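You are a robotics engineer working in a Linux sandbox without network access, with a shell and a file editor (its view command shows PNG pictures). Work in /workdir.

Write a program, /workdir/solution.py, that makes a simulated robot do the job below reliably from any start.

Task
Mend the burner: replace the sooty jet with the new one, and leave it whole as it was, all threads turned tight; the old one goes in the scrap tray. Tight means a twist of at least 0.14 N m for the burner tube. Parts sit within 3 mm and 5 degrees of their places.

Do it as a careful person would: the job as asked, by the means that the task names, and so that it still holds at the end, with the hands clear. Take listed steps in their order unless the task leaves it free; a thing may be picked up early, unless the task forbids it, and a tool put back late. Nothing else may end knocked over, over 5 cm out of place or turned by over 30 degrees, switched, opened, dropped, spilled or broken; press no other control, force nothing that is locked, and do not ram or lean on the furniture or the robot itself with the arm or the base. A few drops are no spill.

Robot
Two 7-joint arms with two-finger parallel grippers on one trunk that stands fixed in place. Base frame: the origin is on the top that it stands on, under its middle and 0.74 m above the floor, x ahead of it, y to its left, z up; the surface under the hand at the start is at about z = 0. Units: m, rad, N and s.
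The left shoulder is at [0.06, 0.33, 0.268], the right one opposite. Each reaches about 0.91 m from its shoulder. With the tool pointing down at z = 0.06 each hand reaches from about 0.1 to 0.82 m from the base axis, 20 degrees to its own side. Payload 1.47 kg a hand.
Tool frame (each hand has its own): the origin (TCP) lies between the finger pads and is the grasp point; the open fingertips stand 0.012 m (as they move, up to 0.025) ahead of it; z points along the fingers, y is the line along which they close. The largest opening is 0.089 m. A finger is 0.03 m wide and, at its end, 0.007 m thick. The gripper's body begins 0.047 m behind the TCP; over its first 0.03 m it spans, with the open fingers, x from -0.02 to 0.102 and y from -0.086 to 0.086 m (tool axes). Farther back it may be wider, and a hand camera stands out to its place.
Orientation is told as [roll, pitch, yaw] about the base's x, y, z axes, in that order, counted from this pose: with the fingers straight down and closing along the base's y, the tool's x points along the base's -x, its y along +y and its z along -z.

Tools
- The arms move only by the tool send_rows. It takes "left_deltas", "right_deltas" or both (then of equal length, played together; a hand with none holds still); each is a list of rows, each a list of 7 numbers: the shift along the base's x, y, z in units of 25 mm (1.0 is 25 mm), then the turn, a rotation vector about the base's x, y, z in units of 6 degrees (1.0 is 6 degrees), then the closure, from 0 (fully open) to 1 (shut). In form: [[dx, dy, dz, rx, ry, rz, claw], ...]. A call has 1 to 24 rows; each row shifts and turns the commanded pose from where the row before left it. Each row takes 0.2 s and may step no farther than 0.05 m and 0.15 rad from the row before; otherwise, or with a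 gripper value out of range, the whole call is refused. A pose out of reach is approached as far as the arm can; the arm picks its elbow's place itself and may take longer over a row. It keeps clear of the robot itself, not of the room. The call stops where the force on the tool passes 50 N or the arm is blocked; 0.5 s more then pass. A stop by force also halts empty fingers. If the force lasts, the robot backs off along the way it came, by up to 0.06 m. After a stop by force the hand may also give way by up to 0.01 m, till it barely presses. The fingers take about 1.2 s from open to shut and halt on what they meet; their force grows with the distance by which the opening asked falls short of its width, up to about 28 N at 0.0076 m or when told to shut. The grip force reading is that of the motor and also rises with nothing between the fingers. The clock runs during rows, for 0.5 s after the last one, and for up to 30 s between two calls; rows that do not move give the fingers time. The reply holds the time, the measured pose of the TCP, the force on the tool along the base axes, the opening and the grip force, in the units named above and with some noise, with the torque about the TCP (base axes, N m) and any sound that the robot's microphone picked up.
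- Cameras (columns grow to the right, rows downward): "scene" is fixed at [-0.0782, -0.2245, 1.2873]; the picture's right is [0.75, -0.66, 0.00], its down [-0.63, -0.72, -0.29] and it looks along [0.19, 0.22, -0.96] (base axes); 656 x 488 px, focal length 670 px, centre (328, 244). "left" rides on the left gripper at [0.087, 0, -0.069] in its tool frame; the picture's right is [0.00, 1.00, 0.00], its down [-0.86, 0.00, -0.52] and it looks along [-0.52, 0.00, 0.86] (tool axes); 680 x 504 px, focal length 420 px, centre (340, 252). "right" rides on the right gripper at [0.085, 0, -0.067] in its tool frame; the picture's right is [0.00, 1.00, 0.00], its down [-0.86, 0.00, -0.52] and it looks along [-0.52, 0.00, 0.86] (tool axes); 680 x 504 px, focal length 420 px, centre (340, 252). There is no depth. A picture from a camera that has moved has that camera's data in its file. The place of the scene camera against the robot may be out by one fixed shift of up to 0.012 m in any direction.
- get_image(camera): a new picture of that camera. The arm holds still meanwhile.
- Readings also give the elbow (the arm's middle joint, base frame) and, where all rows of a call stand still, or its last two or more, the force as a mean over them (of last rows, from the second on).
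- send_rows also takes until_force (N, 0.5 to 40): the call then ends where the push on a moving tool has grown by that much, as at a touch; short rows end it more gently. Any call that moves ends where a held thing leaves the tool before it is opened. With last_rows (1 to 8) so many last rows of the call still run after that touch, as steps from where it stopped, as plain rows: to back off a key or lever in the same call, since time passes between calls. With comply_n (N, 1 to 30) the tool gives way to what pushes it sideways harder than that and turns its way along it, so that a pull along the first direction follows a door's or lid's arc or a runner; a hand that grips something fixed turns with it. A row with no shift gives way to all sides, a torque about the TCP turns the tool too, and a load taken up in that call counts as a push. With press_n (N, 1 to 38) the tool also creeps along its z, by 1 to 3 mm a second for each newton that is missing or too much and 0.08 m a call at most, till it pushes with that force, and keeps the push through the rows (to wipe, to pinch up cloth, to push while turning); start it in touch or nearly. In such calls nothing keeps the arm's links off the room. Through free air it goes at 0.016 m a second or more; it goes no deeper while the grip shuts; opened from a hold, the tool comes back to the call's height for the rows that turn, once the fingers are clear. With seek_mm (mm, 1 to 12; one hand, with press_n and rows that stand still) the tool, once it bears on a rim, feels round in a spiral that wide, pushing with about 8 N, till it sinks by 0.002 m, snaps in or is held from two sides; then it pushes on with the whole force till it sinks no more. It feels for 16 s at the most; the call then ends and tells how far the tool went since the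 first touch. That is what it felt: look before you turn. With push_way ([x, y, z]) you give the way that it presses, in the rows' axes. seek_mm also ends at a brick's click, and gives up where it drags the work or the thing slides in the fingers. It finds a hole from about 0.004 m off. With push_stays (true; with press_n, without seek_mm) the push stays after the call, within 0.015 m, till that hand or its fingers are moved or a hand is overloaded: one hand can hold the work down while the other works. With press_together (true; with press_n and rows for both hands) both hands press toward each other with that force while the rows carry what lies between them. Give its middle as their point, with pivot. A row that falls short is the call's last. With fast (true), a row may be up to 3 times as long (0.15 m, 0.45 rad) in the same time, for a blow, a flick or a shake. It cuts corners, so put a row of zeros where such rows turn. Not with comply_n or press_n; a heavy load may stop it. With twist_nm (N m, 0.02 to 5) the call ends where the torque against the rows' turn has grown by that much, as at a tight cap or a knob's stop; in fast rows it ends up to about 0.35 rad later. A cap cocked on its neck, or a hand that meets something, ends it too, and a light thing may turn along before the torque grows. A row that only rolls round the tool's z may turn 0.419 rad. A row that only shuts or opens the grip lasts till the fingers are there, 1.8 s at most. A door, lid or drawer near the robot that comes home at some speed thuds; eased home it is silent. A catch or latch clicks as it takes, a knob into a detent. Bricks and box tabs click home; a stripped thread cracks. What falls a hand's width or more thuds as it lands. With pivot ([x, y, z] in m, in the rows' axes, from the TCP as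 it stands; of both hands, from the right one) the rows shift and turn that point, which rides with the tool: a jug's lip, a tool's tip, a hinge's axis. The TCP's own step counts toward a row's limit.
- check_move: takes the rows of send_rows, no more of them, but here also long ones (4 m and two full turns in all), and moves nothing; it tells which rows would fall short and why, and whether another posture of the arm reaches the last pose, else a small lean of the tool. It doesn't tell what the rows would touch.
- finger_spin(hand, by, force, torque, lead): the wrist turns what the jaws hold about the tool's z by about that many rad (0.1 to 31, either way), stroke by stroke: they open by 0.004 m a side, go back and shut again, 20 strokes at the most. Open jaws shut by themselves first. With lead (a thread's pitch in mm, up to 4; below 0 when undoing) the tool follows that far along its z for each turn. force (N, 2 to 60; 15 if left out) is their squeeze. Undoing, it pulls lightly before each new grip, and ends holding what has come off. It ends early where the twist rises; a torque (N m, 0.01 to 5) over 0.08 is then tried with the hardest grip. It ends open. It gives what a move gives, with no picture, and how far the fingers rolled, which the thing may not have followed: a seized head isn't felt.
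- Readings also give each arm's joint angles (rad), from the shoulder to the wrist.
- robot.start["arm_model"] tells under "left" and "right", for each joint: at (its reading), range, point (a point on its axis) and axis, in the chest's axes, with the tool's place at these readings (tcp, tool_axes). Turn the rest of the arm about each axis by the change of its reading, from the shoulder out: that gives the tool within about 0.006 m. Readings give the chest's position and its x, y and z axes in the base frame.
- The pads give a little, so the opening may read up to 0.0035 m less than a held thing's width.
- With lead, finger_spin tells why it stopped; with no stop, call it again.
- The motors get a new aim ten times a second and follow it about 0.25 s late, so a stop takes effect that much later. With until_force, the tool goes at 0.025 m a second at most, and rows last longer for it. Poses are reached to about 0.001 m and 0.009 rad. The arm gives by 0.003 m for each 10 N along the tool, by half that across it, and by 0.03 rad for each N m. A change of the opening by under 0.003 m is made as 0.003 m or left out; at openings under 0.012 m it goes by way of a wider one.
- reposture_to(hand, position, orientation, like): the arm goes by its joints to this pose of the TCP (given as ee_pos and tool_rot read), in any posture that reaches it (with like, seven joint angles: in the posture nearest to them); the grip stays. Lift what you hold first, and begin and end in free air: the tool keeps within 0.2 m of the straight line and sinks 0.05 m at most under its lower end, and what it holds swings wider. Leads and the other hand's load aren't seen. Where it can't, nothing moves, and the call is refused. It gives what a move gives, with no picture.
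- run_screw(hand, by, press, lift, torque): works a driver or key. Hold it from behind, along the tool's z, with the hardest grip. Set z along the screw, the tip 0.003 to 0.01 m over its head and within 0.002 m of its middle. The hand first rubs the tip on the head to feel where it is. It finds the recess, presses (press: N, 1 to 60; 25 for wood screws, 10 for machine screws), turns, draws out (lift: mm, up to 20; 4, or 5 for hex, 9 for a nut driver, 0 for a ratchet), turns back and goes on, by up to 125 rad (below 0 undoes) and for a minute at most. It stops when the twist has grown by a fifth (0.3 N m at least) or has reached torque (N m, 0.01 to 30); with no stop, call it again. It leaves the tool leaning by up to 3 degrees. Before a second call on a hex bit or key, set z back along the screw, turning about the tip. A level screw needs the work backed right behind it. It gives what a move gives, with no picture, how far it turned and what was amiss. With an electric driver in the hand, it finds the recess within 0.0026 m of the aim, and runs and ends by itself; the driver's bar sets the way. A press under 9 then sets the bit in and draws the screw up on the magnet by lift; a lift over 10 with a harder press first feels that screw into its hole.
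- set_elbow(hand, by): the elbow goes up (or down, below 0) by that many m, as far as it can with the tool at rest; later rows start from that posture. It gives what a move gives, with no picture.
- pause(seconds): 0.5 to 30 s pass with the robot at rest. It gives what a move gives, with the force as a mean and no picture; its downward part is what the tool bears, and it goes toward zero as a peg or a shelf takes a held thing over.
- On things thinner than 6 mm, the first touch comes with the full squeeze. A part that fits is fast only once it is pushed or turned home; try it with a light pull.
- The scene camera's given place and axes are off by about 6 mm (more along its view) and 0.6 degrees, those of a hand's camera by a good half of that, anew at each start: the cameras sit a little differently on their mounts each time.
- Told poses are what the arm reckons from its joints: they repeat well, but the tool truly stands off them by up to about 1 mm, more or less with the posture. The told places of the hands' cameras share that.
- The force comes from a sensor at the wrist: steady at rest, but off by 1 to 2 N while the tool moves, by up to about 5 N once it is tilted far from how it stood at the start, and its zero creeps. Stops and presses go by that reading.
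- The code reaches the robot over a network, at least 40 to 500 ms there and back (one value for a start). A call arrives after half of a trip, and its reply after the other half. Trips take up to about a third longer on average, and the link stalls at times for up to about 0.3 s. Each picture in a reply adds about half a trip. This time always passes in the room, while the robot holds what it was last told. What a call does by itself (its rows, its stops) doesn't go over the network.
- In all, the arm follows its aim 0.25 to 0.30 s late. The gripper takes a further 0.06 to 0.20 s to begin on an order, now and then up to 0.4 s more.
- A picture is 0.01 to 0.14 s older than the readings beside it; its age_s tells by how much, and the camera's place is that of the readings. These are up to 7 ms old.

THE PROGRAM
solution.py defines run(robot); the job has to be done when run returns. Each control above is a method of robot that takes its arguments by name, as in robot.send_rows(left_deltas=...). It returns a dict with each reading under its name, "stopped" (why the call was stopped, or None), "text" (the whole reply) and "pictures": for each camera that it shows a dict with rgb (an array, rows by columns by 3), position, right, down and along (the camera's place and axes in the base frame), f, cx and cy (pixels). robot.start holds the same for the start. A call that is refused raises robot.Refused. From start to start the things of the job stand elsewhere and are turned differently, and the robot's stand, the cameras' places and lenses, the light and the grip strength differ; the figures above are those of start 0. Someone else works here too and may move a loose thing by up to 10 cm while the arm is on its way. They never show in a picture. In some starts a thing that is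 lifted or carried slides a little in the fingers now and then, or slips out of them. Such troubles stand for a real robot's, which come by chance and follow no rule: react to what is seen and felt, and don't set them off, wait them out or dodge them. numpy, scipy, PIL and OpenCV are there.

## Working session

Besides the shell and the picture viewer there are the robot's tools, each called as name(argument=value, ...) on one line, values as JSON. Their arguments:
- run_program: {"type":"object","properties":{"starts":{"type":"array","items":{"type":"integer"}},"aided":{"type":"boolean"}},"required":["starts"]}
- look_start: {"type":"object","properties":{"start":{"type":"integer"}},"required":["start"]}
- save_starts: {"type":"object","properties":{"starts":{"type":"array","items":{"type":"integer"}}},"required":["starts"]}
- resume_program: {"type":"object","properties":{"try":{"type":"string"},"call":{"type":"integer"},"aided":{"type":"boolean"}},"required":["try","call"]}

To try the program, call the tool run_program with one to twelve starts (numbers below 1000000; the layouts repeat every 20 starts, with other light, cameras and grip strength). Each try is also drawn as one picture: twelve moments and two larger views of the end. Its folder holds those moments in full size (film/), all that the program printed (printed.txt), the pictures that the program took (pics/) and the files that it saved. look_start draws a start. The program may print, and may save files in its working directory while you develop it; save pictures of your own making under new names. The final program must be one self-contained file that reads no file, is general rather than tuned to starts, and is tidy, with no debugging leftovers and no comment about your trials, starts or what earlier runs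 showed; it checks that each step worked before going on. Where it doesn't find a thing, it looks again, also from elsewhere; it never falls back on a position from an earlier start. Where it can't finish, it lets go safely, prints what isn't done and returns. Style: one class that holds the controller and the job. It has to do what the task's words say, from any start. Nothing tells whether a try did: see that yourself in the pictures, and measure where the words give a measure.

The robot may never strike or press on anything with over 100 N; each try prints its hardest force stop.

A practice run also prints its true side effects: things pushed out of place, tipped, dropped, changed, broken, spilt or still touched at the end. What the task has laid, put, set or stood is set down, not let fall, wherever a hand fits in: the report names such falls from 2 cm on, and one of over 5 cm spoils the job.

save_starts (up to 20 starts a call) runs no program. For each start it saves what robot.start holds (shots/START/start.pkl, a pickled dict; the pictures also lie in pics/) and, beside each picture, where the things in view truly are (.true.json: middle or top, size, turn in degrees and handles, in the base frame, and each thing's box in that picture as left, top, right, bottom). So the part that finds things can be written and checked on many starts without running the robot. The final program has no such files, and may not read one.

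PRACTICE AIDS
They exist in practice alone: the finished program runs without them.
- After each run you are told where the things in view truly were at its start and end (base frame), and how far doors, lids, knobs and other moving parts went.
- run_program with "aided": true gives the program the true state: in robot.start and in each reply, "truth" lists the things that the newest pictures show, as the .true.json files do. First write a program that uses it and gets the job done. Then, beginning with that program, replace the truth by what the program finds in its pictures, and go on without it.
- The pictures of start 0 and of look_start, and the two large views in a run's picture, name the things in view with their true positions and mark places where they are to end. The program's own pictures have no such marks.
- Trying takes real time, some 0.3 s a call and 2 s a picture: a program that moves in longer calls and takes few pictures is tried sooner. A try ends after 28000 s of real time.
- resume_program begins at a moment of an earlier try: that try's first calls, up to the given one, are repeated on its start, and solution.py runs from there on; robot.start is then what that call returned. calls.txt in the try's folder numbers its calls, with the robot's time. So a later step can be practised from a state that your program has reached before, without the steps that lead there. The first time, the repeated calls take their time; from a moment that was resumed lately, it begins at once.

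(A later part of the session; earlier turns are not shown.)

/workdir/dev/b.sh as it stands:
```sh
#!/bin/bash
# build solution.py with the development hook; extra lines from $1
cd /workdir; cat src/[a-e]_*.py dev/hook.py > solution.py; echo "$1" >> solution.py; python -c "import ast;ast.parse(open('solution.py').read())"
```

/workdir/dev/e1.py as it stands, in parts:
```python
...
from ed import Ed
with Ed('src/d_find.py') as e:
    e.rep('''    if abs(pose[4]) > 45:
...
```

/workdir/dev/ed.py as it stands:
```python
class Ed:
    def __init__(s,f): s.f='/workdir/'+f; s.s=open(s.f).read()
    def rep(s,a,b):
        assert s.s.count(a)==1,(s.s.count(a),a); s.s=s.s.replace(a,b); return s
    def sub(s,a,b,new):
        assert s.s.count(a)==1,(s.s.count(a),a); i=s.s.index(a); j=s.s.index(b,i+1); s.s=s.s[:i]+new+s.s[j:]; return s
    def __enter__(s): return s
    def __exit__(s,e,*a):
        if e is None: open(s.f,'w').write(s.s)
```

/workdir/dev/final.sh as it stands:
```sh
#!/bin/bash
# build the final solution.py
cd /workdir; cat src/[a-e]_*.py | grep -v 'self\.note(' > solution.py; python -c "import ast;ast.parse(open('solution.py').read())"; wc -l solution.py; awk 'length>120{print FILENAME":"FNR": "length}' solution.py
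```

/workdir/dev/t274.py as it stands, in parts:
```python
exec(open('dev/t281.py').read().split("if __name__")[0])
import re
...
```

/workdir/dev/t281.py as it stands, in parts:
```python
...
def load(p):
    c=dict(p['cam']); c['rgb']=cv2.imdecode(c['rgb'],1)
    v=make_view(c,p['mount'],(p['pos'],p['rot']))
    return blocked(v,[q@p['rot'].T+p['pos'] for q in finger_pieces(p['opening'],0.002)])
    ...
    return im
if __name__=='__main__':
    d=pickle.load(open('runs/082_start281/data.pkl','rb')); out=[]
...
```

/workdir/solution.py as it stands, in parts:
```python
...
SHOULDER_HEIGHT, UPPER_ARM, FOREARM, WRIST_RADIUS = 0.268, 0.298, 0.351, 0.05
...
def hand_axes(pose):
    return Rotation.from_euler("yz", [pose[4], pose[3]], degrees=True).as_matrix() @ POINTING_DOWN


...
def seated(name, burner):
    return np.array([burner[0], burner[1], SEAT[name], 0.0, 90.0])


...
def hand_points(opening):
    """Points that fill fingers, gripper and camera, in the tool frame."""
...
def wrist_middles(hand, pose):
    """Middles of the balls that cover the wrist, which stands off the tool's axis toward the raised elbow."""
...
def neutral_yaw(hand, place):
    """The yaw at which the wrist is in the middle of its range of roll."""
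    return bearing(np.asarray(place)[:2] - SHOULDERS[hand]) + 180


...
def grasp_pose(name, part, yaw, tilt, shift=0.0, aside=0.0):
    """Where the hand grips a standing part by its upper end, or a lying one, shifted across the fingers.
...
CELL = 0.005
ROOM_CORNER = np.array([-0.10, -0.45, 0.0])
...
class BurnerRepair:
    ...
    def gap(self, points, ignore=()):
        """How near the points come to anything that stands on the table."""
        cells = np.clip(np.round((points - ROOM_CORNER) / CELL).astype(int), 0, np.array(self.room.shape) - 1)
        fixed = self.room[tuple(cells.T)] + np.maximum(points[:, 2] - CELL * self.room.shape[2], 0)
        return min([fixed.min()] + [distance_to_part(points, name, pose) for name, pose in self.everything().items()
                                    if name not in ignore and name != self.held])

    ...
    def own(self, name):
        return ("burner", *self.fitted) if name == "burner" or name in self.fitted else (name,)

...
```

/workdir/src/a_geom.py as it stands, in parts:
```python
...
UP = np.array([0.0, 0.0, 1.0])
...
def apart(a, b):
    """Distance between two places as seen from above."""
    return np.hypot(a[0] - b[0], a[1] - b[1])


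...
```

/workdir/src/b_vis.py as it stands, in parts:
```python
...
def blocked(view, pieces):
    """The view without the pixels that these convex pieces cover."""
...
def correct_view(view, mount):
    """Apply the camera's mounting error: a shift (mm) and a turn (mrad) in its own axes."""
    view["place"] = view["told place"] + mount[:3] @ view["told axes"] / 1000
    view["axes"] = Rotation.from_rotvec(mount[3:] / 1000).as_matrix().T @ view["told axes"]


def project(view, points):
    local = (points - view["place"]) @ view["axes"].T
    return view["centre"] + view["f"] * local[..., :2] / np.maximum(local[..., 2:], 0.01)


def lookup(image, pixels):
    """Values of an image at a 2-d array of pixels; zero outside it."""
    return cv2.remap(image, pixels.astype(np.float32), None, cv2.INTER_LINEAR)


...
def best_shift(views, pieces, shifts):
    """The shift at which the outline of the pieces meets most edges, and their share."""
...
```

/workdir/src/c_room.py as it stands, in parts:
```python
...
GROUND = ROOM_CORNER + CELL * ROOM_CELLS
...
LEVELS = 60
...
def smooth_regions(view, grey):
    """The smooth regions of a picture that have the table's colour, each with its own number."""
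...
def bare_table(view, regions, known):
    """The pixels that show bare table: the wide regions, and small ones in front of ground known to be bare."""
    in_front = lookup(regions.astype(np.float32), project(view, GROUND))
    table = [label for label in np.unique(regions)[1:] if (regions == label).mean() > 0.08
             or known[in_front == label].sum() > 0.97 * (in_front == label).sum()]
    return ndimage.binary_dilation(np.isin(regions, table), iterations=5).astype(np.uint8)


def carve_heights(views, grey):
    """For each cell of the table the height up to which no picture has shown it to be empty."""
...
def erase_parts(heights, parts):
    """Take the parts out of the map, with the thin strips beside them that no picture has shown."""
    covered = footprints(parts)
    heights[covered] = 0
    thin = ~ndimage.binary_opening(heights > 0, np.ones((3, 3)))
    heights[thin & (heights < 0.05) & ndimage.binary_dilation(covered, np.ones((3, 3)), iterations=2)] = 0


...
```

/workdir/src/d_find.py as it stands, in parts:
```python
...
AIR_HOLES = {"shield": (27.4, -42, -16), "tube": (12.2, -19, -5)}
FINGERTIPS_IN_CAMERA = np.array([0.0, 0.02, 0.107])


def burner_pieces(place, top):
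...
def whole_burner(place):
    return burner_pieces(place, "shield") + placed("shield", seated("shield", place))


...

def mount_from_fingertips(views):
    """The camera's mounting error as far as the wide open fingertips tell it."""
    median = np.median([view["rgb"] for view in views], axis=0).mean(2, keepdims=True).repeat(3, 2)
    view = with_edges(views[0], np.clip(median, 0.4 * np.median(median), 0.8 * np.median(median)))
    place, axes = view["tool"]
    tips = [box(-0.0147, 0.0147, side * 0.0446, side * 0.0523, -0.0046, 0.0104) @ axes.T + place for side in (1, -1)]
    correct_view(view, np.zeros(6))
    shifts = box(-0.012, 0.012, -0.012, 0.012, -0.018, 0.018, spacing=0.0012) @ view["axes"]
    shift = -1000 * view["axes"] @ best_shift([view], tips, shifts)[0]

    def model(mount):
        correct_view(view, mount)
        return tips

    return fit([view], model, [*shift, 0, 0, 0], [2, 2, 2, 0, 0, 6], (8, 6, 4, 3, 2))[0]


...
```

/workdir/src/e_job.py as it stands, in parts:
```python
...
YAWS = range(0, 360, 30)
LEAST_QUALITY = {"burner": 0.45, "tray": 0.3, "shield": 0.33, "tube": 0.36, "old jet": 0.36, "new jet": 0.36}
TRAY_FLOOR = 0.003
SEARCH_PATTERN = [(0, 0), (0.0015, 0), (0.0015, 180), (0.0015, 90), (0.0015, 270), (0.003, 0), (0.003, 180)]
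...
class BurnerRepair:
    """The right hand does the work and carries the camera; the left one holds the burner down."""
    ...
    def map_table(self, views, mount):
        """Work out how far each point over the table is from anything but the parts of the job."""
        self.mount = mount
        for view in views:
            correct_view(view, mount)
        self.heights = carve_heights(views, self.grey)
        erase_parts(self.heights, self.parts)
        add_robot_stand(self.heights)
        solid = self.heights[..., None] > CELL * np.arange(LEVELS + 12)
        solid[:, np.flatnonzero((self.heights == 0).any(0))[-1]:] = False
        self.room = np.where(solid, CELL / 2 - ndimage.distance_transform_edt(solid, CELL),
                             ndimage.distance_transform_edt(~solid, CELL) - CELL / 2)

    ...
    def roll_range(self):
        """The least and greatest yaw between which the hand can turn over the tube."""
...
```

```bash
cd /workdir; cat > dev/rr.py <<'EOF'
exec(open('dev/t281.py').read().split("if __name__")[0])
def job(f):
    d=pickle.load(open(f,'rb')); j=BurnerRepair.__new__(BurnerRepair); j.knob=0; j.__dict__.update(d); j.room=d['room'].astype(float); return j
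if __name__=='__main__':
  for f in sorted(glob.glob('runs/0[6-9]*/state_take_off_shield.pkl')):
    try:
        j=job(f); j.fitted=['old jet','tube']; lo,hi=j.roll_range(); 
        print(f.split('/')[1], int(f.split('start')[1].split('/')[0])%20, round(hi-lo), end=' | ')
    except Exception as e: print(f,repr(e))
EOF
python dev/rr.py; dev/b.sh "STOP='take_off_shield'"
```

```text
064_start162 2 264 | 064_start166 6 168 | 064_start167 7 264 | 064_start169 9 264 | 064_start171 11 264 | 064_start173 13 84 | 064_start174 14 264 | 064_start175 15 264 | 064_start176 16 264 | 064_start177 17 264 | 064_start178 18 264 | 064_start179 19 264 | 065_start0 0 264 | 065_start103 3 264 | 065_start116 16 264 | 065_start162 2 264 | 065_start164 4 264 | 065_start168 8 264 | 065_start172 12 264 | 065_start173 13 84 | 065_start184 4 264 | 065_start36 16 264 | 065_start40 0 264 | 065_start56 16 264 | 066_start180 0 264 | 066_start181 1 264 | 066_start182 2 264 | 066_start183 3 264 | 066_start185 5 264 | 066_start186 6 168 | 066_start187 7 264 | 066_start188 8 264 | 066_start189 9 264 | 066_start190 10 264 | 066_start191 11 264 | 066_start193 13 84 | 071_start200 0 264 | 071_start201 1 264 | 071_start202 2 264 | 071_start203 3 264 | 071_start204 4 264 | 071_start205 5 264 | 071_start206 6 168 | 071_start207 7 264 | 071_start208 8 264 | 071_start209 9 264 | 071_start210 10 264 | 071_start213 13 168 | 072_start220 0 264 | 072_start222 2 264 | 072_start224 4 264 | 072_start225 5 264 | 072_start226 6 264 | 072_start229 9 264 | 072_start231 11 264 | 072_start233 13 60 | 073_start240 0 264 | 073_start241 1 264 | 073_start242 2 264 | 073_start243 3 264 | 073_start245 5 264 | 073_start247 7 264 | 073_start249 9 264 | 073_start250 10 264 | 073_start251 11 264 | 073_start252 12 264 | 073_start254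 14 264 | 073_start257 17 264 | 074_start260 0 264 | 074_start261 1 264 | 074_start262 2 264 | 074_start263 3 264 | 074_start264 4 264 | 074_start265 5 264 | 074_start266 6 264 | 074_start267 7 264 | 074_start268 8 264 | 074_start269 9 264 | 074_start270 10 264 | 074_start271 11 264 | 086_start260 0 264 | 086_start261 1 264 | 086_start264 4 264 | 086_start265 5 264 | 086_start266 6 72 | 086_start267 7 264 | 086_start268 8 264 | 086_start269 9 264 | 086_start270 10 264 | 086_start271 11 264 | 086_start289 9 264 | 086_start292 12 264 | 088_start260 0 264 | 088_start261 1 264 | 088_start264 4 264 | 088_start265 5 264 | 088_start266 6 168 | 088_start267 7 264 | 088_start268 8 264 | 088_start270 10 264 | 088_start273 13 168 | 088_start274 14 264 | 088_start289 9 264 | 088_start292 12 264 | 
```

run_program(starts=[306,286], aided=true)

```text
start 306: the program ran to its end; ended at 59 s after 35 calls; force stops 0; side effects: none; picture: runs/090_start306/film.png
truly, at the start (base frame, m): wind shield middle [0.335, 0.145, 0.109], turned -90.0 degrees; new jet middle [0.066, 0.158, 0.006], turned 38.0 degrees; burner tube middle [0.335, 0.145, 0.104], turned -90.0 degrees; scrap tray top [0.265, 0.305, 0.004], turned -90.0 degrees; burner leaflet middle [0.509, 0.117, 0.133], turned -89.0 degrees; small gas can middle [0.315, -0.135, 0.07], turned -90.0 degrees; bench burner middle [0.335, 0.145, 0.038], turned -90.0 degrees; scrap tray middle [0.265, 0.305, 0.009], turned -90.0 degrees; refill leaflet middle [0.614, -0.345, 0.133], turned -90.0 degrees
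truly, at the end (base frame, m): wind shield middle [0.335, 0.145, 0.109], turned -90.0 degrees; new jet middle [0.066, 0.158, 0.006], turned 38.0 degrees; burner tube middle [0.335, 0.145, 0.104], turned -90.0 degrees; scrap tray top [0.265, 0.305, 0.004], turned -90.0 degrees; scrap tray middle [0.265, 0.305, 0.009], turned -90.0 degrees; bench burner middle [0.335, 0.145, 0.038], turned -90.0 degrees; small gas can middle [0.315, -0.135, 0.07], turned -90.0 degrees; burner leaflet middle [0.509, 0.117, 0.133], turned -89.0 degrees
t 57.7

start 286: the program ran to its end; ended at 57 s after 38 calls; force stops 0; side effects: none; picture: runs/090_start286/film.png
truly, at the start (base frame, m): wind shield middle [0.335, 0.145, 0.109], turned -90.0 degrees; new jet middle [0.066, 0.158, 0.006], turned 38.0 degrees; burner tube middle [0.335, 0.145, 0.104], turned -90.0 degrees; scrap tray top [0.265, 0.305, 0.004], turned -90.0 degrees; burner leaflet middle [0.509, 0.117, 0.133], turned -89.0 degrees; small gas can middle [0.315, -0.135, 0.07], turned -90.0 degrees; bench burner middle [0.335, 0.145, 0.038], turned -90.0 degrees; scrap tray middle [0.265, 0.305, 0.009], turned -90.0 degrees
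truly, at the end (base frame, m): wind shield middle [0.335, 0.145, 0.109], turned -90.0 degrees; new jet middle [0.066, 0.158, 0.006], turned 38.0 degrees; bench burner middle [0.335, 0.145, 0.038], turned -90.0 degrees; scrap tray middle [0.265, 0.305, 0.009], turned -90.0 degrees; small gas can middle [0.315, -0.135, 0.07], turned -90.0 degrees; burner leaflet middle [0.509, 0.117, 0.133], turned -89.0 degrees
t 56.2
```

```bash
cd /workdir; cp dev/final_3.py solution.py; cat > dev/rr2.py <<'EOF'
exec(open('dev/rr.py').read().split("if __name__")[0])
ims=[]
for r in ('090_start306','090_start286','086_start266','072_start233','074_start266','088_start273'):
    j=job(f'runs/{r}/state_take_off_shield.pkl'); j.fitted=['old jet','tube']
    g=grasp_pose("tube", seated("tube", j.parts["burner"]), 0, 0)
    yaws=neutral_yaw("right", g)+np.arange(-132,133,12)
    sh=hand_points(0.046)
    print(r, np.diff(j.roll_range()), j.parts['burner'][:2])
    print(' hand ',[round(1000*j.gap(sh@hand_axes(g+[0,0,0,y,0]).T+g[:3], j.own('burner'))) for y in yaws])
    print(' wrist',round(1000*(j.gap(wrist_middles('right',g))-WRIST_RADIUS)))
    im=cv2.applyColorMap((j.heights/0.3*255).astype(np.uint8),cv2.COLORMAP_JET)
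    c=np.round((j.parts['burner'][:2]-ROOM_CORNER[:2])/CELL).astype(int); cv2.circle(im,(int(c[1]),int(c[0])),24,(255,255,255),1)
    ims.append(cv2.resize(im[::-1,::-1],None,fx=2.4,fy=2.4,interpolation=0))
cv2.imwrite('pics/rr.png',np.vstack([np.hstack(ims[:3]),np.hstack(ims[3:])]))
EOF
python dev/rr2.py
```

```text
Traceback (most recent call last):
  File "/workdir/dev/rr2.py", line 1, in <module>
    exec(open('dev/rr.py').read().split("if __name__")[0])
    ~~~~^^^^^^^^^^^^^^^^^^^^^^^^^^^^^^^^^^^^^^^^^^^^^^^^^^
  File "<string>", line 1
    exec(open('dev/t281.py').read().split("
                                          ^
SyntaxError: unterminated string literal (detected at line 1)
```

View /workdir/pics/rr.png

```text
The path /workdir/pics/rr.png does not exist. Please provide a valid path.
```

```bash
cd /workdir; sed -i '1s/.*/import sys; sys.path.insert(0,"dev"); from rr import */' dev/rr2.py; python dev/rr2.py
```

```text
090_start306 [36.] [0.3 0.1]
 hand  [-5, -3, -5, -6, -5, -3, -5, 3, 3, -6, -5, -3, -3, -9, -9, -5, -3, -5, 3, 12, 18, 23, 27]
 wrist 54
090_start286 [48.] [0.3 0.1]
 hand  [-7, 3, 3, -6, -3, -3, -3, -3, 3, -6, -3, -3, -3, -3, -3, -7, 3, 3, 9, 23, 24, 33, 28]
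 wrist 58
086_start266 [72.] [0.3 0.1]
 hand  [3, 6, 10, -3, 7, 9, 3, 7, 7, -3, 10, 6, -3, 3, 3, 3, 6, 10, 19, 27, 33, 34, 33]
 wrist 115
072_start233 [60.] [0.2 0.1]
 hand  [5, 3, 3, 3, -18, -18, -18, -18, -24, -9, 3, 3, -3, 3, -3, 5, 3, 12, 18, 31, 38, 33, 33]
 wrist 47
074_start266 [264.] [0.3 0.1]
 hand  [40, 40, 23, 6, 9, 9, 9, 5, 13, 18, 24, 39, 40, 40, 39, 40, 49, 58, 67, 75, 80, 79, 73]
 wrist 95
088_start273 [168.] [0.2 0.1]
 hand  [37, 30, 16, -3, -3, 3, 3, 3, 19, 28, 23, 23, 23, 21, 28, 37, 47, 54, 61, 63, 62, 57, 48]
 wrist 137
```

View /workdir/pics/rr.png

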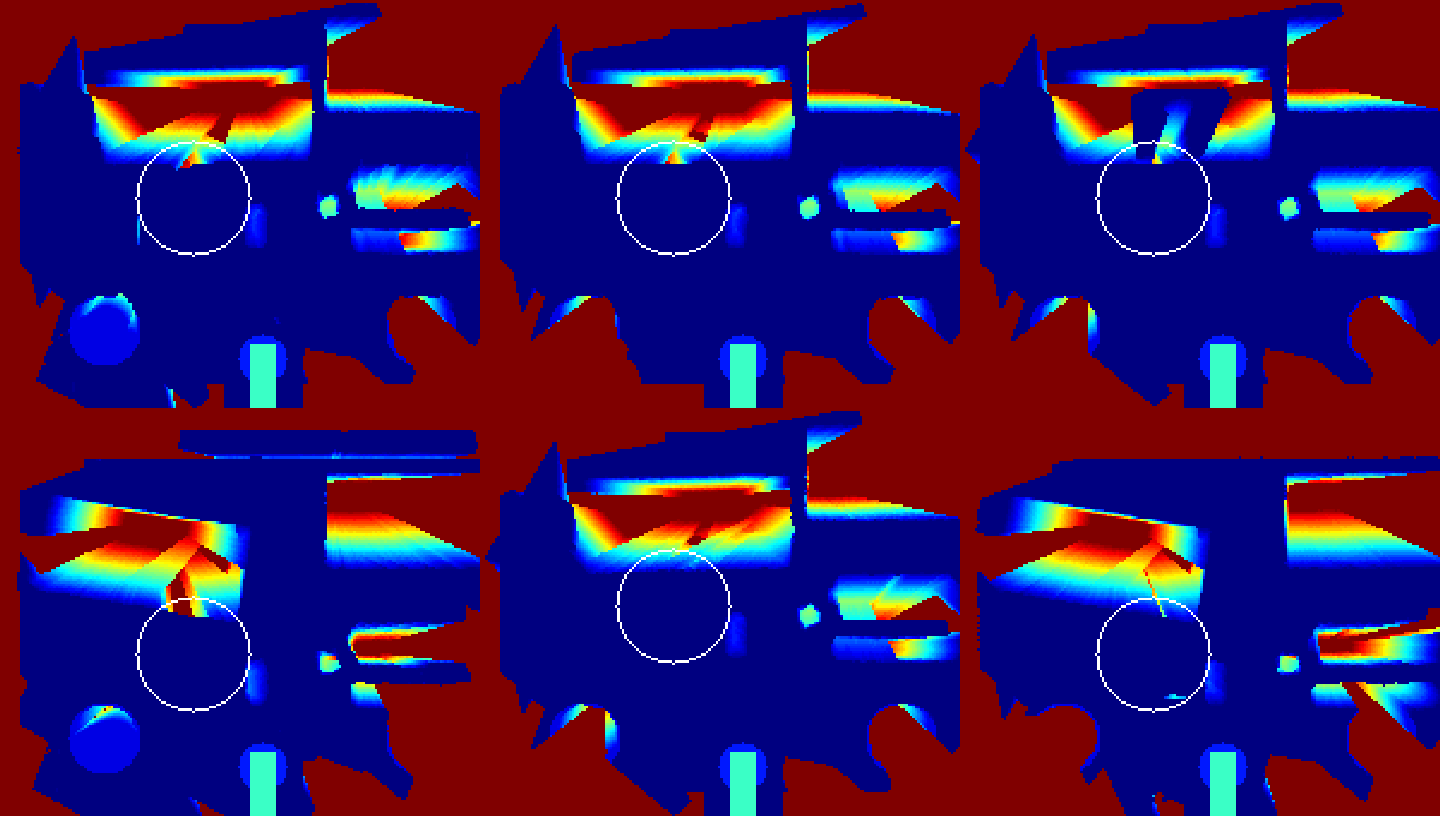

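```bash
cd /workdir; cat > dev/rr3.py <<'EOF'
import sys; sys.path.insert(0,"dev")
import rr
from rr import *
def views_of(r):
    d=pickle.load(open(f'runs/{r}/data.pkl','rb')); j=job(f'runs/{r}/state_take_off_shield.pkl')
    V=[load(p) for p in d['pics'][:10]]
    for v in V: correct_view(v,j.mount)
    return j,V
if __name__=='__main__':
  for r in ('090_start306','072_start233'):
    j,V=views_of(r); out=[]
    regions=[smooth_regions(v,j.grey) for v in V]; h=carve_heights(V,j.grey)
    b=j.parts['burner']; sp=[np.array([*g[:2],z]) for g,hh in zip(GROUND.reshape(-1,3),j.heights.ravel()) if apart(g,b)<0.12 for z in np.arange(0.17,hh,0.01)]
    for v,f in zip(V,regions):
        t=bare_table(v,f,h==0); im=np.clip(v['rgb']*1.3,0,255).astype(np.uint8)[...,::-1].copy(); im[t>0,0]=255
        for x in project(v,np.array(sp)): cv2.circle(im,tuple(np.clip(x,-9,999).astype(int)),1,(0,255,255),-1)
        out.append(cv2.resize(im,None,fx=.45,fy=.45,interpolation=3))
    cv2.imwrite(f'pics/rr_{r}.png',np.vstack([np.hstack(out[:5]),np.hstack(out[5:])]))
  cv2.imwrite('pics/rr.png',np.vstack([cv2.imread(f'pics/rr_{r}.png') for r in ('090_start306','072_start233')]))
EOF
python dev/rr3.py; cat src/b_vis.py
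```

```text
# ---------------------------------------------------------------------------------------------
# Pictures

def make_view(picture, mount, tool):
    """A camera picture, the place and axes of the tool that carried the camera, and the picture's edges."""
    view = {"told place": np.array(picture["position"], float),
            "told axes": np.array([picture["right"], picture["down"], picture["along"]], float),
            "f": picture["f"], "centre": np.array([picture["cx"], picture["cy"]], float), "tool": tool}
    correct_view(view, mount)
    return with_edges(view, picture["rgb"])


def with_edges(view, rgb):
    rgb = cv2.GaussianBlur(np.asarray(rgb, np.float32), (0, 0), 1.0)
    light = cv2.blur(rgb.mean(2), (41, 41))[..., None] + 15
    slope = [cv2.Sobel(rgb, cv2.CV_32F, dx, 1 - dx, scale=1 / 8) / light for dx in (1, 0)]
    return {**view, "rgb": rgb, "slope": slope, "open": np.ones(rgb.shape[:2], np.uint8)}


def blocked(view, pieces):
    """The view without the pixels that these convex pieces cover."""
    mask = view["open"].copy()
    for piece in pieces:
        if ((piece - view["place"]) @ view["axes"][2]).min() > 0.01:
            cv2.fillConvexPoly(mask, cv2.convexHull(project(view, piece).astype(np.int32)), 0)
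    return {**view, "open": mask}


def correct_view(view, mount):
    """Apply the camera's mounting error: a shift (mm) and a turn (mrad) in its own axes."""
    view["place"] = view["told place"] + mount[:3] @ view["told axes"] / 1000
    view["axes"] = Rotation.from_rotvec(mount[3:] / 1000).as_matrix().T @ view["told axes"]


def project(view, points):
    local = (points - view["place"]) @ view["axes"].T
    return view["centre"] + view["f"] * local[..., :2] / np.maximum(local[..., 2:], 0.01)


def lookup(image, pixels):
    """Values of an image at a 2-d array of pixels; zero outside it."""
    return cv2.remap(image, pixels.astype(np.float32), None, cv2.INTER_LINEAR)


def outline(view, pieces, spacing=4.0):
    """Stations along the visible outlines of the pieces, and their normals in the picture.

    A station is given by two of the pieces' corners and the share of the first; see station_points.
    """
    firsts = np.cumsum([0] + [len(piece) for piece in pieces])
    stations, normals, nearer = [], [], []
    for index in np.argsort([np.linalg.norm(piece.mean(0) - view["place"]) for piece in pieces]):
        pixels = project(view, pieces[index])
        hull = cv2.convexHull(pixels.astype(np.float32), returnPoints=False)[:, 0]
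        following = np.roll(hull, -1)
        sides = pixels[following] - pixels[hull]
        lengths = np.linalg.norm(sides, axis=1) + 1e-9
        outward = sides[:, ::-1] * [1, -1] / lengths[:, None]
        ends = np.cumsum(lengths)
        run = np.linspace(0, ends[-1], int(np.clip(ends[-1] / spacing, 16, 150)), endpoint=False)
        side = np.searchsorted(ends, run, side="right")
        share = (ends[side] - run) / lengths[side]
        at = pixels[following[side]] - share[:, None] * sides[side]
        seen = lookup(view["open"], at[None])[0] > 0
        for other_normals, other_offsets in nearer:
            seen &= (at @ other_normals.T - other_offsets).max(1) > 1.0
        nearer.append((outward, (outward * pixels[hull]).sum(1)))
        stations.append(np.column_stack([hull[side] + firsts[index], following[side] + firsts[index], share])[seen])
        normals.append(outward[side][seen])
    return np.vstack(stations), np.vstack(normals)


def station_points(stations, pieces):
    corners, share = np.vstack(pieces), stations[:, 2:]
    return corners[stations[:, 0].astype(int)] * share + corners[stations[:, 1].astype(int)] * (1 - share)


def edge_strength(view, pixels, normals):
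    """How strongly the picture changes across, rather than along, the outline (points x trials)."""
    gx, gy = (lookup(slope, pixels) for slope in view["slope"])
    nx, ny = normals[:, None, :1], normals[:, None, 1:]
    across, along = gx * nx + gy * ny, gy * nx - gx * ny
    return np.sqrt((across ** 2).mean(2)) - 0.8 * np.sqrt((along ** 2).mean(2))


def nearest_edges(view, points, normals, reach):
    """For each outline point the offset (px) to the likeliest edge along its normal, and a weight."""
    steps = np.arange(-reach - 1, reach + 1.5, 1.0)
    pixels = project(view, points)[:, None] + steps[:, None] * normals[:, None]
    strength = edge_strength(view, pixels, normals)
    before, here, after = strength[:, :-2], strength[:, 1:-1], strength[:, 2:]
    merit = np.where((here >= before) & (here > after), np.clip((here - 0.008) / 0.03, 0, 1), 0)
    rows = np.arange(len(points))
    best = (merit * np.abs(here) ** 0.25 * np.exp(-(steps[1:-1] / reach) ** 2)).argmax(1)
    bend = (before - 2 * here + after)[rows, best]
    fine = np.clip(0.5 * (before - after)[rows, best] / np.minimum(bend, -1e-6), -0.5, 0.5)
    return steps[1:-1][best] + fine, merit[rows, best]


def fit(views, model, start, scales, reaches=(6, 4, 3, 2)):
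    """Adjust the values that model(values) turns into pieces until their outlines lie on edges.

    scales: how far each value may plausibly be off. Returns the values and the share of the
    outline that found an edge.
    """
    start, scales = np.array(start, float), np.array(scales, float)
    spread = np.diag(scales)[scales > 0]
    steps, quality = np.zeros(len(spread)), 0.0
    for reach in reaches:
        pieces = model(start + steps @ spread)
        targets, matched = [], []
        for view in views:
            stations, normals = outline(view, pieces)
            if len(stations) >= 8:
                points = station_points(stations, pieces)
                offsets, weights = nearest_edges(view, points, normals, reach)
                goals = (project(view, points) * normals).sum(1) + offsets
                targets.append((view, stations, normals, goals, weights))
                matched.append(weights * np.exp(-(offsets / 1.5) ** 2))
        if not targets:
            return start, 0.0
        quality = np.concatenate(matched).sum() / (sum(map(len, matched)) + 8)

        def misfit(trial):
            moved = model(start + trial @ spread)
            gaps = np.concatenate([weights * ((project(view, station_points(stations, moved)) * normals).sum(1) - goals)
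                                   for view, stations, normals, goals, weights in targets])
            return np.concatenate([gaps / np.sqrt(np.hypot(1, 3 * gaps / reach)), trial])

        steps = least_squares(misfit, steps, max_nfev=5).x
    return start + steps @ spread, quality


def level_shifts(span, step):
    line = np.arange(-span, span + step / 2, step)
    return np.array([[x, y, 0] for x in line for y in line])


def best_shift(views, pieces, shifts):
    """The shift at which the outline of the pieces meets most edges, and their share."""
    total, count = np.zeros(len(shifts)), 10.0
    for view in views:
        stations, normals = outline(view, pieces, spacing=6.0)
        if len(stations):
            points = station_points(stations, pieces)
            strength = edge_strength(view, project(view, points[:, None] + shifts), normals)
            total += np.clip(strength / 0.03, 0, 1).sum(0)
            count += len(points)
    return shifts[total.argmax()], total.max() / count
```

View /workdir/pics/rr.png

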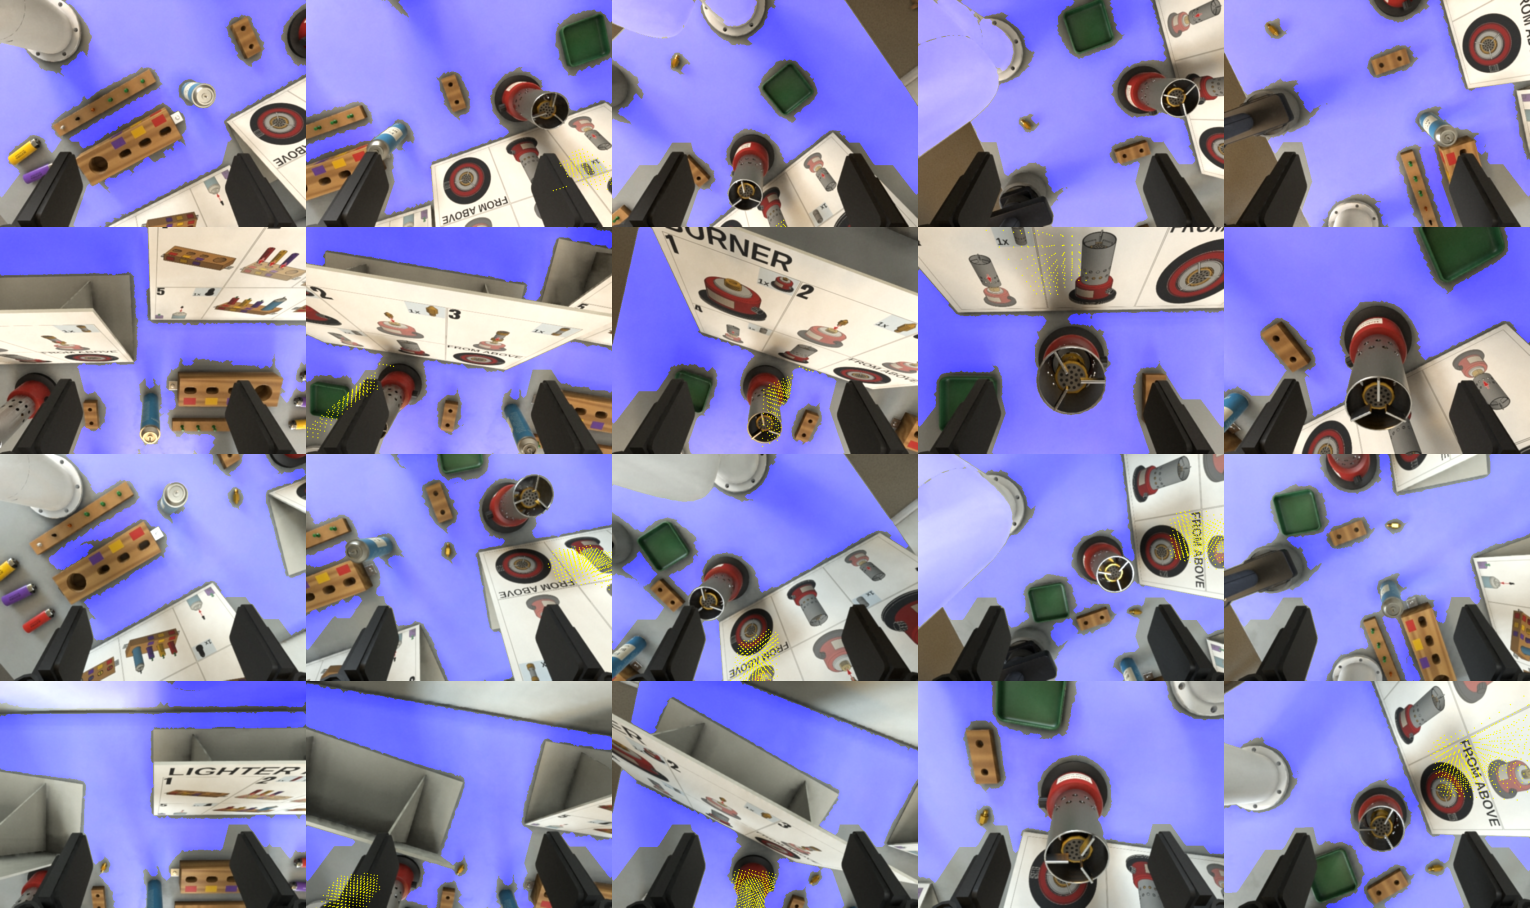

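```bash
cd /workdir; cat > /tmp/fix.py <<'EOF'
import sys; sys.path.insert(0,'dev')
from ed import Ed
with Ed('src/d_find.py') as e:
    e.rep('''def mount_from_fingertips(views):
''','''def clear_before_burner(heights, views, burner):
    """Lower the map round the whole burner wherever a picture plainly shows the burner through it."""
    pieces, outward = whole_burner(burner), (GROUND - burner[:3])[..., :2]
    for view in views:
        if best_shift([view], pieces, np.zeros((1, 3)))[1] > LEAST_QUALITY["burner"]:
            shown = cv2.dilate(view["open"] - blocked(view, pieces)["open"], np.ones((13, 13))) * view["open"]
            before = (outward @ (view["place"] - burner[:3])[:2] > 0) & (np.linalg.norm(outward, axis=2) < 0.16)
            for level in CELL * np.arange(LEVELS // 3, LEVELS):
                heights[before & (heights > level) & (lookup(shown, project(view, GROUND + level * UP)) > 0)] = level


def mount_from_fingertips(views):
''')
    e.rep('''FINGERTIPS_IN_CAMERA = np.array([0.0, 0.02, 0.107])
''','''FINGERTIPS_IN_CAMERA = np.array([0.0, 0.02, 0.107])
LEAST_QUALITY = {"burner": 0.45, "tray": 0.3, "shield": 0.33, "tube": 0.36, "old jet": 0.36, "new jet": 0.36}
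''')
with Ed('src/e_job.py') as e:
    e.rep('''LEAST_QUALITY = {"burner": 0.45, "tray": 0.3, "shield": 0.33, "tube": 0.36, "old jet": 0.36, "new jet": 0.36}
''','')
    e.rep('''        erase_parts(self.heights, self.parts)
''','''        clear_before_burner(self.heights, views, self.parts["burner"])
        erase_parts(self.heights, self.parts)
''')
EOF
python /tmp/fix.py
cat > dev/rr4.py <<'EOF'
import sys,os; sys.path.insert(0,"dev")
from rr3 import *
ims=[]
runs=['090_start306','090_start286','086_start266','072_start233','064_start173','088_start273','066_start193','064_start166','066_start186','071_start206','088_start266','071_start213']
if len(sys.argv)>1: runs=[f.split('/')[1] for f in sorted(glob.glob('runs/07[34]*/state_take_off_shield.pkl'))]
for r in runs:
    if not os.path.exists(f'runs/{r}/data.pkl'): continue
    j,V=views_of(r); j.fitted=['old jet','tube']; old=np.diff(j.roll_range()); h0=j.heights.copy(); b=j.parts['burner']
    qs=[round(best_shift([v],whole_burner(b),np.zeros((1,3)))[1],2) for v in V]
    j.map_table(V,j.mount)
    g=grasp_pose("tube", seated("tube", b), 0, 0); sh=hand_points(0.046)
    m=min(j.gap(sh@hand_axes(g+[0,0,0,y,0]).T+g[:3], j.own('burner')) for y in neutral_yaw("right", g)+np.arange(-132,133,12))
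    print(r,old,np.diff(j.roll_range()),round(m*1000),np.array(qs)*100,flush=True)
    im=cv2.applyColorMap((j.heights/0.3*255).astype(np.uint8),cv2.COLORMAP_JET)
    c=np.round((b[:2]-ROOM_CORNER[:2])/CELL).astype(int); cv2.circle(im,(int(c[1]),int(c[0])),24,(255,255,255),1)
    ims.append(cv2.resize(im[::-1,::-1],None,fx=2.4,fy=2.4,interpolation=0))
if len(sys.argv)==1: cv2.imwrite('pics/rr.png',np.vstack([np.hstack(ims[:3]),np.hstack(ims[3:6])]))
EOF
time python dev/rr4.py
```

```text
090_start306 [36.] [264.] 5 [67. 91. 90. 91. 67. 81. 85. 87. 84. 94.]
090_start286 [48.] [168.] 2 [72. 90. 91. 90. 68. 80. 81. 86. 86. 92.]
086_start266 [72.] [264.] 23 [73. 89. 89. 88. 69. 78. 86. 89. 81. 92.]
072_start233 [60.] [264.] 12 [71. 89. 88. 90. 86.  0. 74. 88. 89. 89.]
064_start173 [84.] [264.] 25 [68. 90. 89. 91. 85.  0. 78. 88. 86. 91.]
088_start273 [168.] [264.] 27 [55. 88. 89. 88. 80.  0. 80. 88. 91. 85.]
066_start193 [84.] [264.] 9 [67. 91. 90. 92. 83.  0. 80. 87. 90. 91.]
064_start166 [168.] [264.] 8 [70. 89. 87. 91. 68. 81. 84. 89. 90. 88.]
066_start186 [168.] [264.] 5 [69. 89. 87. 89. 66. 82. 85. 87. 91. 85.]
071_start206 [168.] [264.] 5 [70. 87. 89. 89. 67. 79. 82. 88. 91. 86.]
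088_start266 [168.] [264.] 5 [69. 90. 90. 91. 67. 81. 85. 86. 90. 87.]
071_start213 [168.] [264.] 26 [71. 90. 87. 86. 85.  0. 84. 88. 89. 85.]
real	0m41.270s
user	0m40.185s
sys	0m1.080s
```

View /workdir/pics/rr.png

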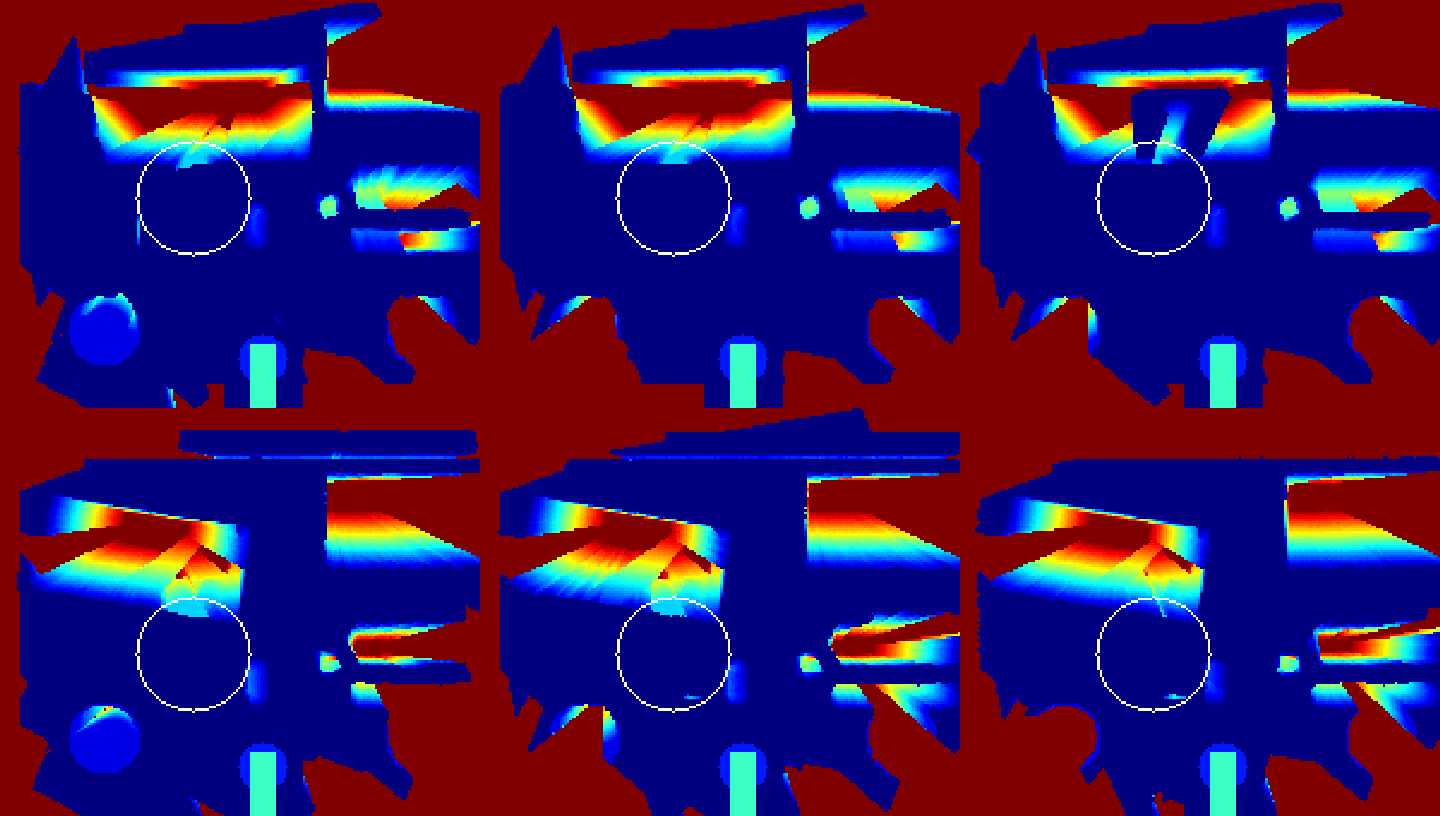

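```bash
cd /workdir; cat > dev/rr5.py <<'EOF'
import sys,os,collections; sys.path.insert(0,"dev")
from rr3 import *
H=collections.defaultdict(list)
for f in sorted(glob.glob('runs/0[6-9]*/state_take_off_shield.pkl')):
    d=pickle.load(open(f,'rb')); r=f.split('/')[1]; H[int(r.split('start')[1])%20].append((r,d['heights'],d['parts']['burner']))
n=0
for k,L in sorted(H.items()):
    med=np.median([h for _,h,_ in L],axis=0)
    for r,h,b in L:
        n+=1; near=np.linalg.norm((GROUND-b[:3])[...,:2],axis=2)<0.25
        bad=(near&(med>0.06)&(med<0.29)&(h<0.3*med)&(GROUND[...,0]>b[0])).sum()
        if bad>25: print(k,len(L),r,bad)
print(n)
j,V=views_of('086_start266'); out=[]
regions=[smooth_regions(v,j.grey) for v in V]; h=carve_heights(V,j.grey)
for v,f in zip(V,regions):
    t=bare_table(v,f,h==0); im=np.clip(v['rgb']*1.3,0,255).astype(np.uint8)[...,::-1].copy(); im[t>0,0]=255
    out.append(cv2.resize(im,None,fx=.45,fy=.45,interpolation=3))
cv2.imwrite('pics/rr.png',np.vstack([np.hstack(out[:5]),np.hstack(out[5:])]))
EOF
python dev/rr5.py
```

```text
6 9 086_start266 384
106
```

View /workdir/pics/rr.png

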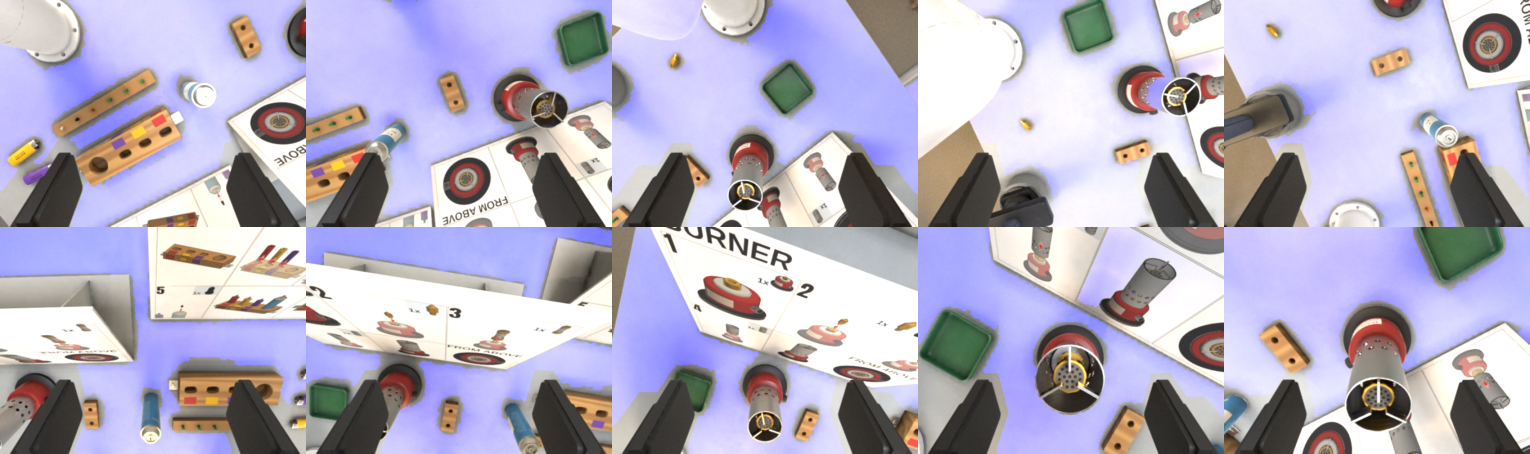

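```bash
cd /workdir; cat > dev/rr6.py <<'EOF'
import sys,os; sys.path.insert(0,"dev")
from rr3 import *
runs=['086_start266']+[f.split('/')[1] for f in sorted(glob.glob('runs/07[234]*/state_take_off_shield.pkl'))]
for r in runs:
    j,V=views_of(r); o=[]
    for i,v in enumerate(V):
        f=smooth_regions(v,j.grey); inf=lookup(f.astype(np.float32),project(v,GROUND))
        for l in np.unique(f)[1:]:
            if (f==l).mean()>0.08 and (inf==l).sum()<1500: o.append((i,round((f==l).mean(),2),int((inf==l).sum()),round((j.heights[inf==l]==0).mean(),2)))
    print(r,[tuple(map(float,x)) for x in o],flush=True)
EOF
time python dev/rr6.py
```

```text
086_start266 [(6.0, 0.14, 1498.0, 1.0), (8.0, 0.09, 603.0, 1.0)]
072_start220 []
072_start222 [(5.0, 0.08, 819.0, 1.0), (6.0, 0.08, 859.0, 1.0)]
072_start224 [(3.0, 0.12, 1264.0, 0.73), (5.0, 0.09, 904.0, 1.0), (6.0, 0.11, 1135.0, 1.0)]
072_start225 [(3.0, 0.13, 1341.0, 0.72)]
072_start226 [(3.0, 0.13, 1314.0, 0.7), (6.0, 0.14, 1440.0, 1.0)]
072_start229 [(5.0, 0.09, 793.0, 1.0)]
072_start231 []
072_start233 [(5.0, 0.09, 952.0, 1.0)]
073_start240 []
073_start241 []
073_start242 [(6.0, 0.08, 858.0, 1.0)]
073_start243 [(3.0, 0.13, 1330.0, 0.71), (7.0, 0.12, 1415.0, 1.0)]
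073_start245 []
073_start247 []
073_start249 [(3.0, 0.13, 1250.0, 0.7), (5.0, 0.08, 751.0, 1.0)]
073_start250 []
073_start251 [(3.0, 0.13, 1312.0, 0.71)]
073_start252 []
073_start254 [(3.0, 0.14, 1391.0, 0.71)]
073_start257 [(7.0, 0.08, 977.0, 1.0)]
074_start260 [(3.0, 0.1, 1024.0, 0.71)]
074_start261 []
074_start262 []
074_start263 [(3.0, 0.08, 753.0, 1.0), (7.0, 0.1, 1165.0, 1.0)]
074_start264 [(3.0, 0.14, 1398.0, 0.69), (5.0, 0.1, 949.0, 1.0), (6.0, 0.11, 1156.0, 1.0)]
074_start265 [(3.0, 0.12, 1276.0, 0.7)]
074_start266 []
074_start267 [(3.0, 0.14, 1385.0, 0.66)]
074_start268 []
074_start269 [(3.0, 0.13, 1389.0, 0.71), (5.0, 0.09, 937.0, 1.0), (7.0, 0.08, 999.0, 1.0)]
074_start270 [(3.0, 0.1, 1089.0, 0.71)]
074_start271 [(3.0, 0.13, 1316.0, 0.73)]
real	0m23.128s
user	0m21.344s
sys	0m1.574s
```

```bash
cd /workdir; cat > /tmp/fix.py <<'EOF'
import sys; sys.path.insert(0,'dev')
from ed import Ed
with Ed('src/c_room.py') as e:
    e.rep('''    table = [label for label in np.unique(regions)[1:] if (regions == label).mean() > 0.08
             or known[in_front == label].sum() > 0.97 * (in_front == label).sum()]
''','''    table = [label for label in np.unique(regions)[1:]
             if ((regions == label).mean() > 0.08 and (in_front == label).sum() * CELL ** 2 > 0.018)
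             or known[in_front == label].sum() > 0.97 * (in_front == label).sum()]
''')
EOF
python /tmp/fix.py; python dev/rr4.py | cut -c1-40; dev/final.sh; cp solution.py dev/final_4.py; diff dev/final_3.py solution.py
```

```text
090_start306 [36.] [264.] 5 [67. 91. 90.
090_start286 [48.] [168.] 2 [72. 90. 91.
086_start266 [72.] [264.] 8 [73. 89. 89.
072_start233 [60.] [264.] 12 [71. 89. 88
064_start173 [84.] [264.] 25 [68. 90. 89
088_start273 [168.] [264.] 27 [55. 88. 8
066_start193 [84.] [264.] 9 [67. 91. 90.
064_start166 [168.] [264.] 8 [70. 89. 87
066_start186 [168.] [264.] 5 [69. 89. 87
071_start206 [168.] [264.] 5 [70. 87. 89
088_start266 [168.] [264.] 5 [69. 90. 90
071_start213 [168.] [264.] 26 [71. 90. 8
1936 solution.py
510c510,511
<     table = [label for label in np.unique(regions)[1:] if (regions == label).mean() > 0.08
---
>     table = [label for label in np.unique(regions)[1:]
>              if ((regions == label).mean() > 0.08 and (in_front == label).sum() * CELL ** 2 > 0.018)
579a581
> LEAST_QUALITY = {"burner": 0.45, "tray": 0.3, "shield": 0.33, "tube": 0.36, "old jet": 0.36, "new jet": 0.36}
599a602,612
> def clear_before_burner(heights, views, burner):
>     """Lower the map round the whole burner wherever a picture plainly shows the burner through it."""
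>     pieces, outward = whole_burner(burner), (GROUND - burner[:3])[..., :2]
>     for view in views:
>         if best_shift([view], pieces, np.zeros((1, 3)))[1] > LEAST_QUALITY["burner"]:
>             shown = cv2.dilate(view["open"] - blocked(view, pieces)["open"], np.ones((13, 13))) * view["open"]
>             before = (outward @ (view["place"] - burner[:3])[:2] > 0) & (np.linalg.norm(outward, axis=2) < 0.16)
>             for level in CELL * np.arange(LEVELS // 3, LEVELS):
>                 heights[before & (heights > level) & (lookup(shown, project(view, GROUND + level * UP)) > 0)] = level
> 
> 
803d815
< LEAST_QUALITY = {"burner": 0.45, "tray": 0.3, "shield": 0.33, "tube": 0.36, "old jet": 0.36, "new jet": 0.36}
1530a1543
>         clear_before_burner(self.heights, views, self.parts["burner"])
```

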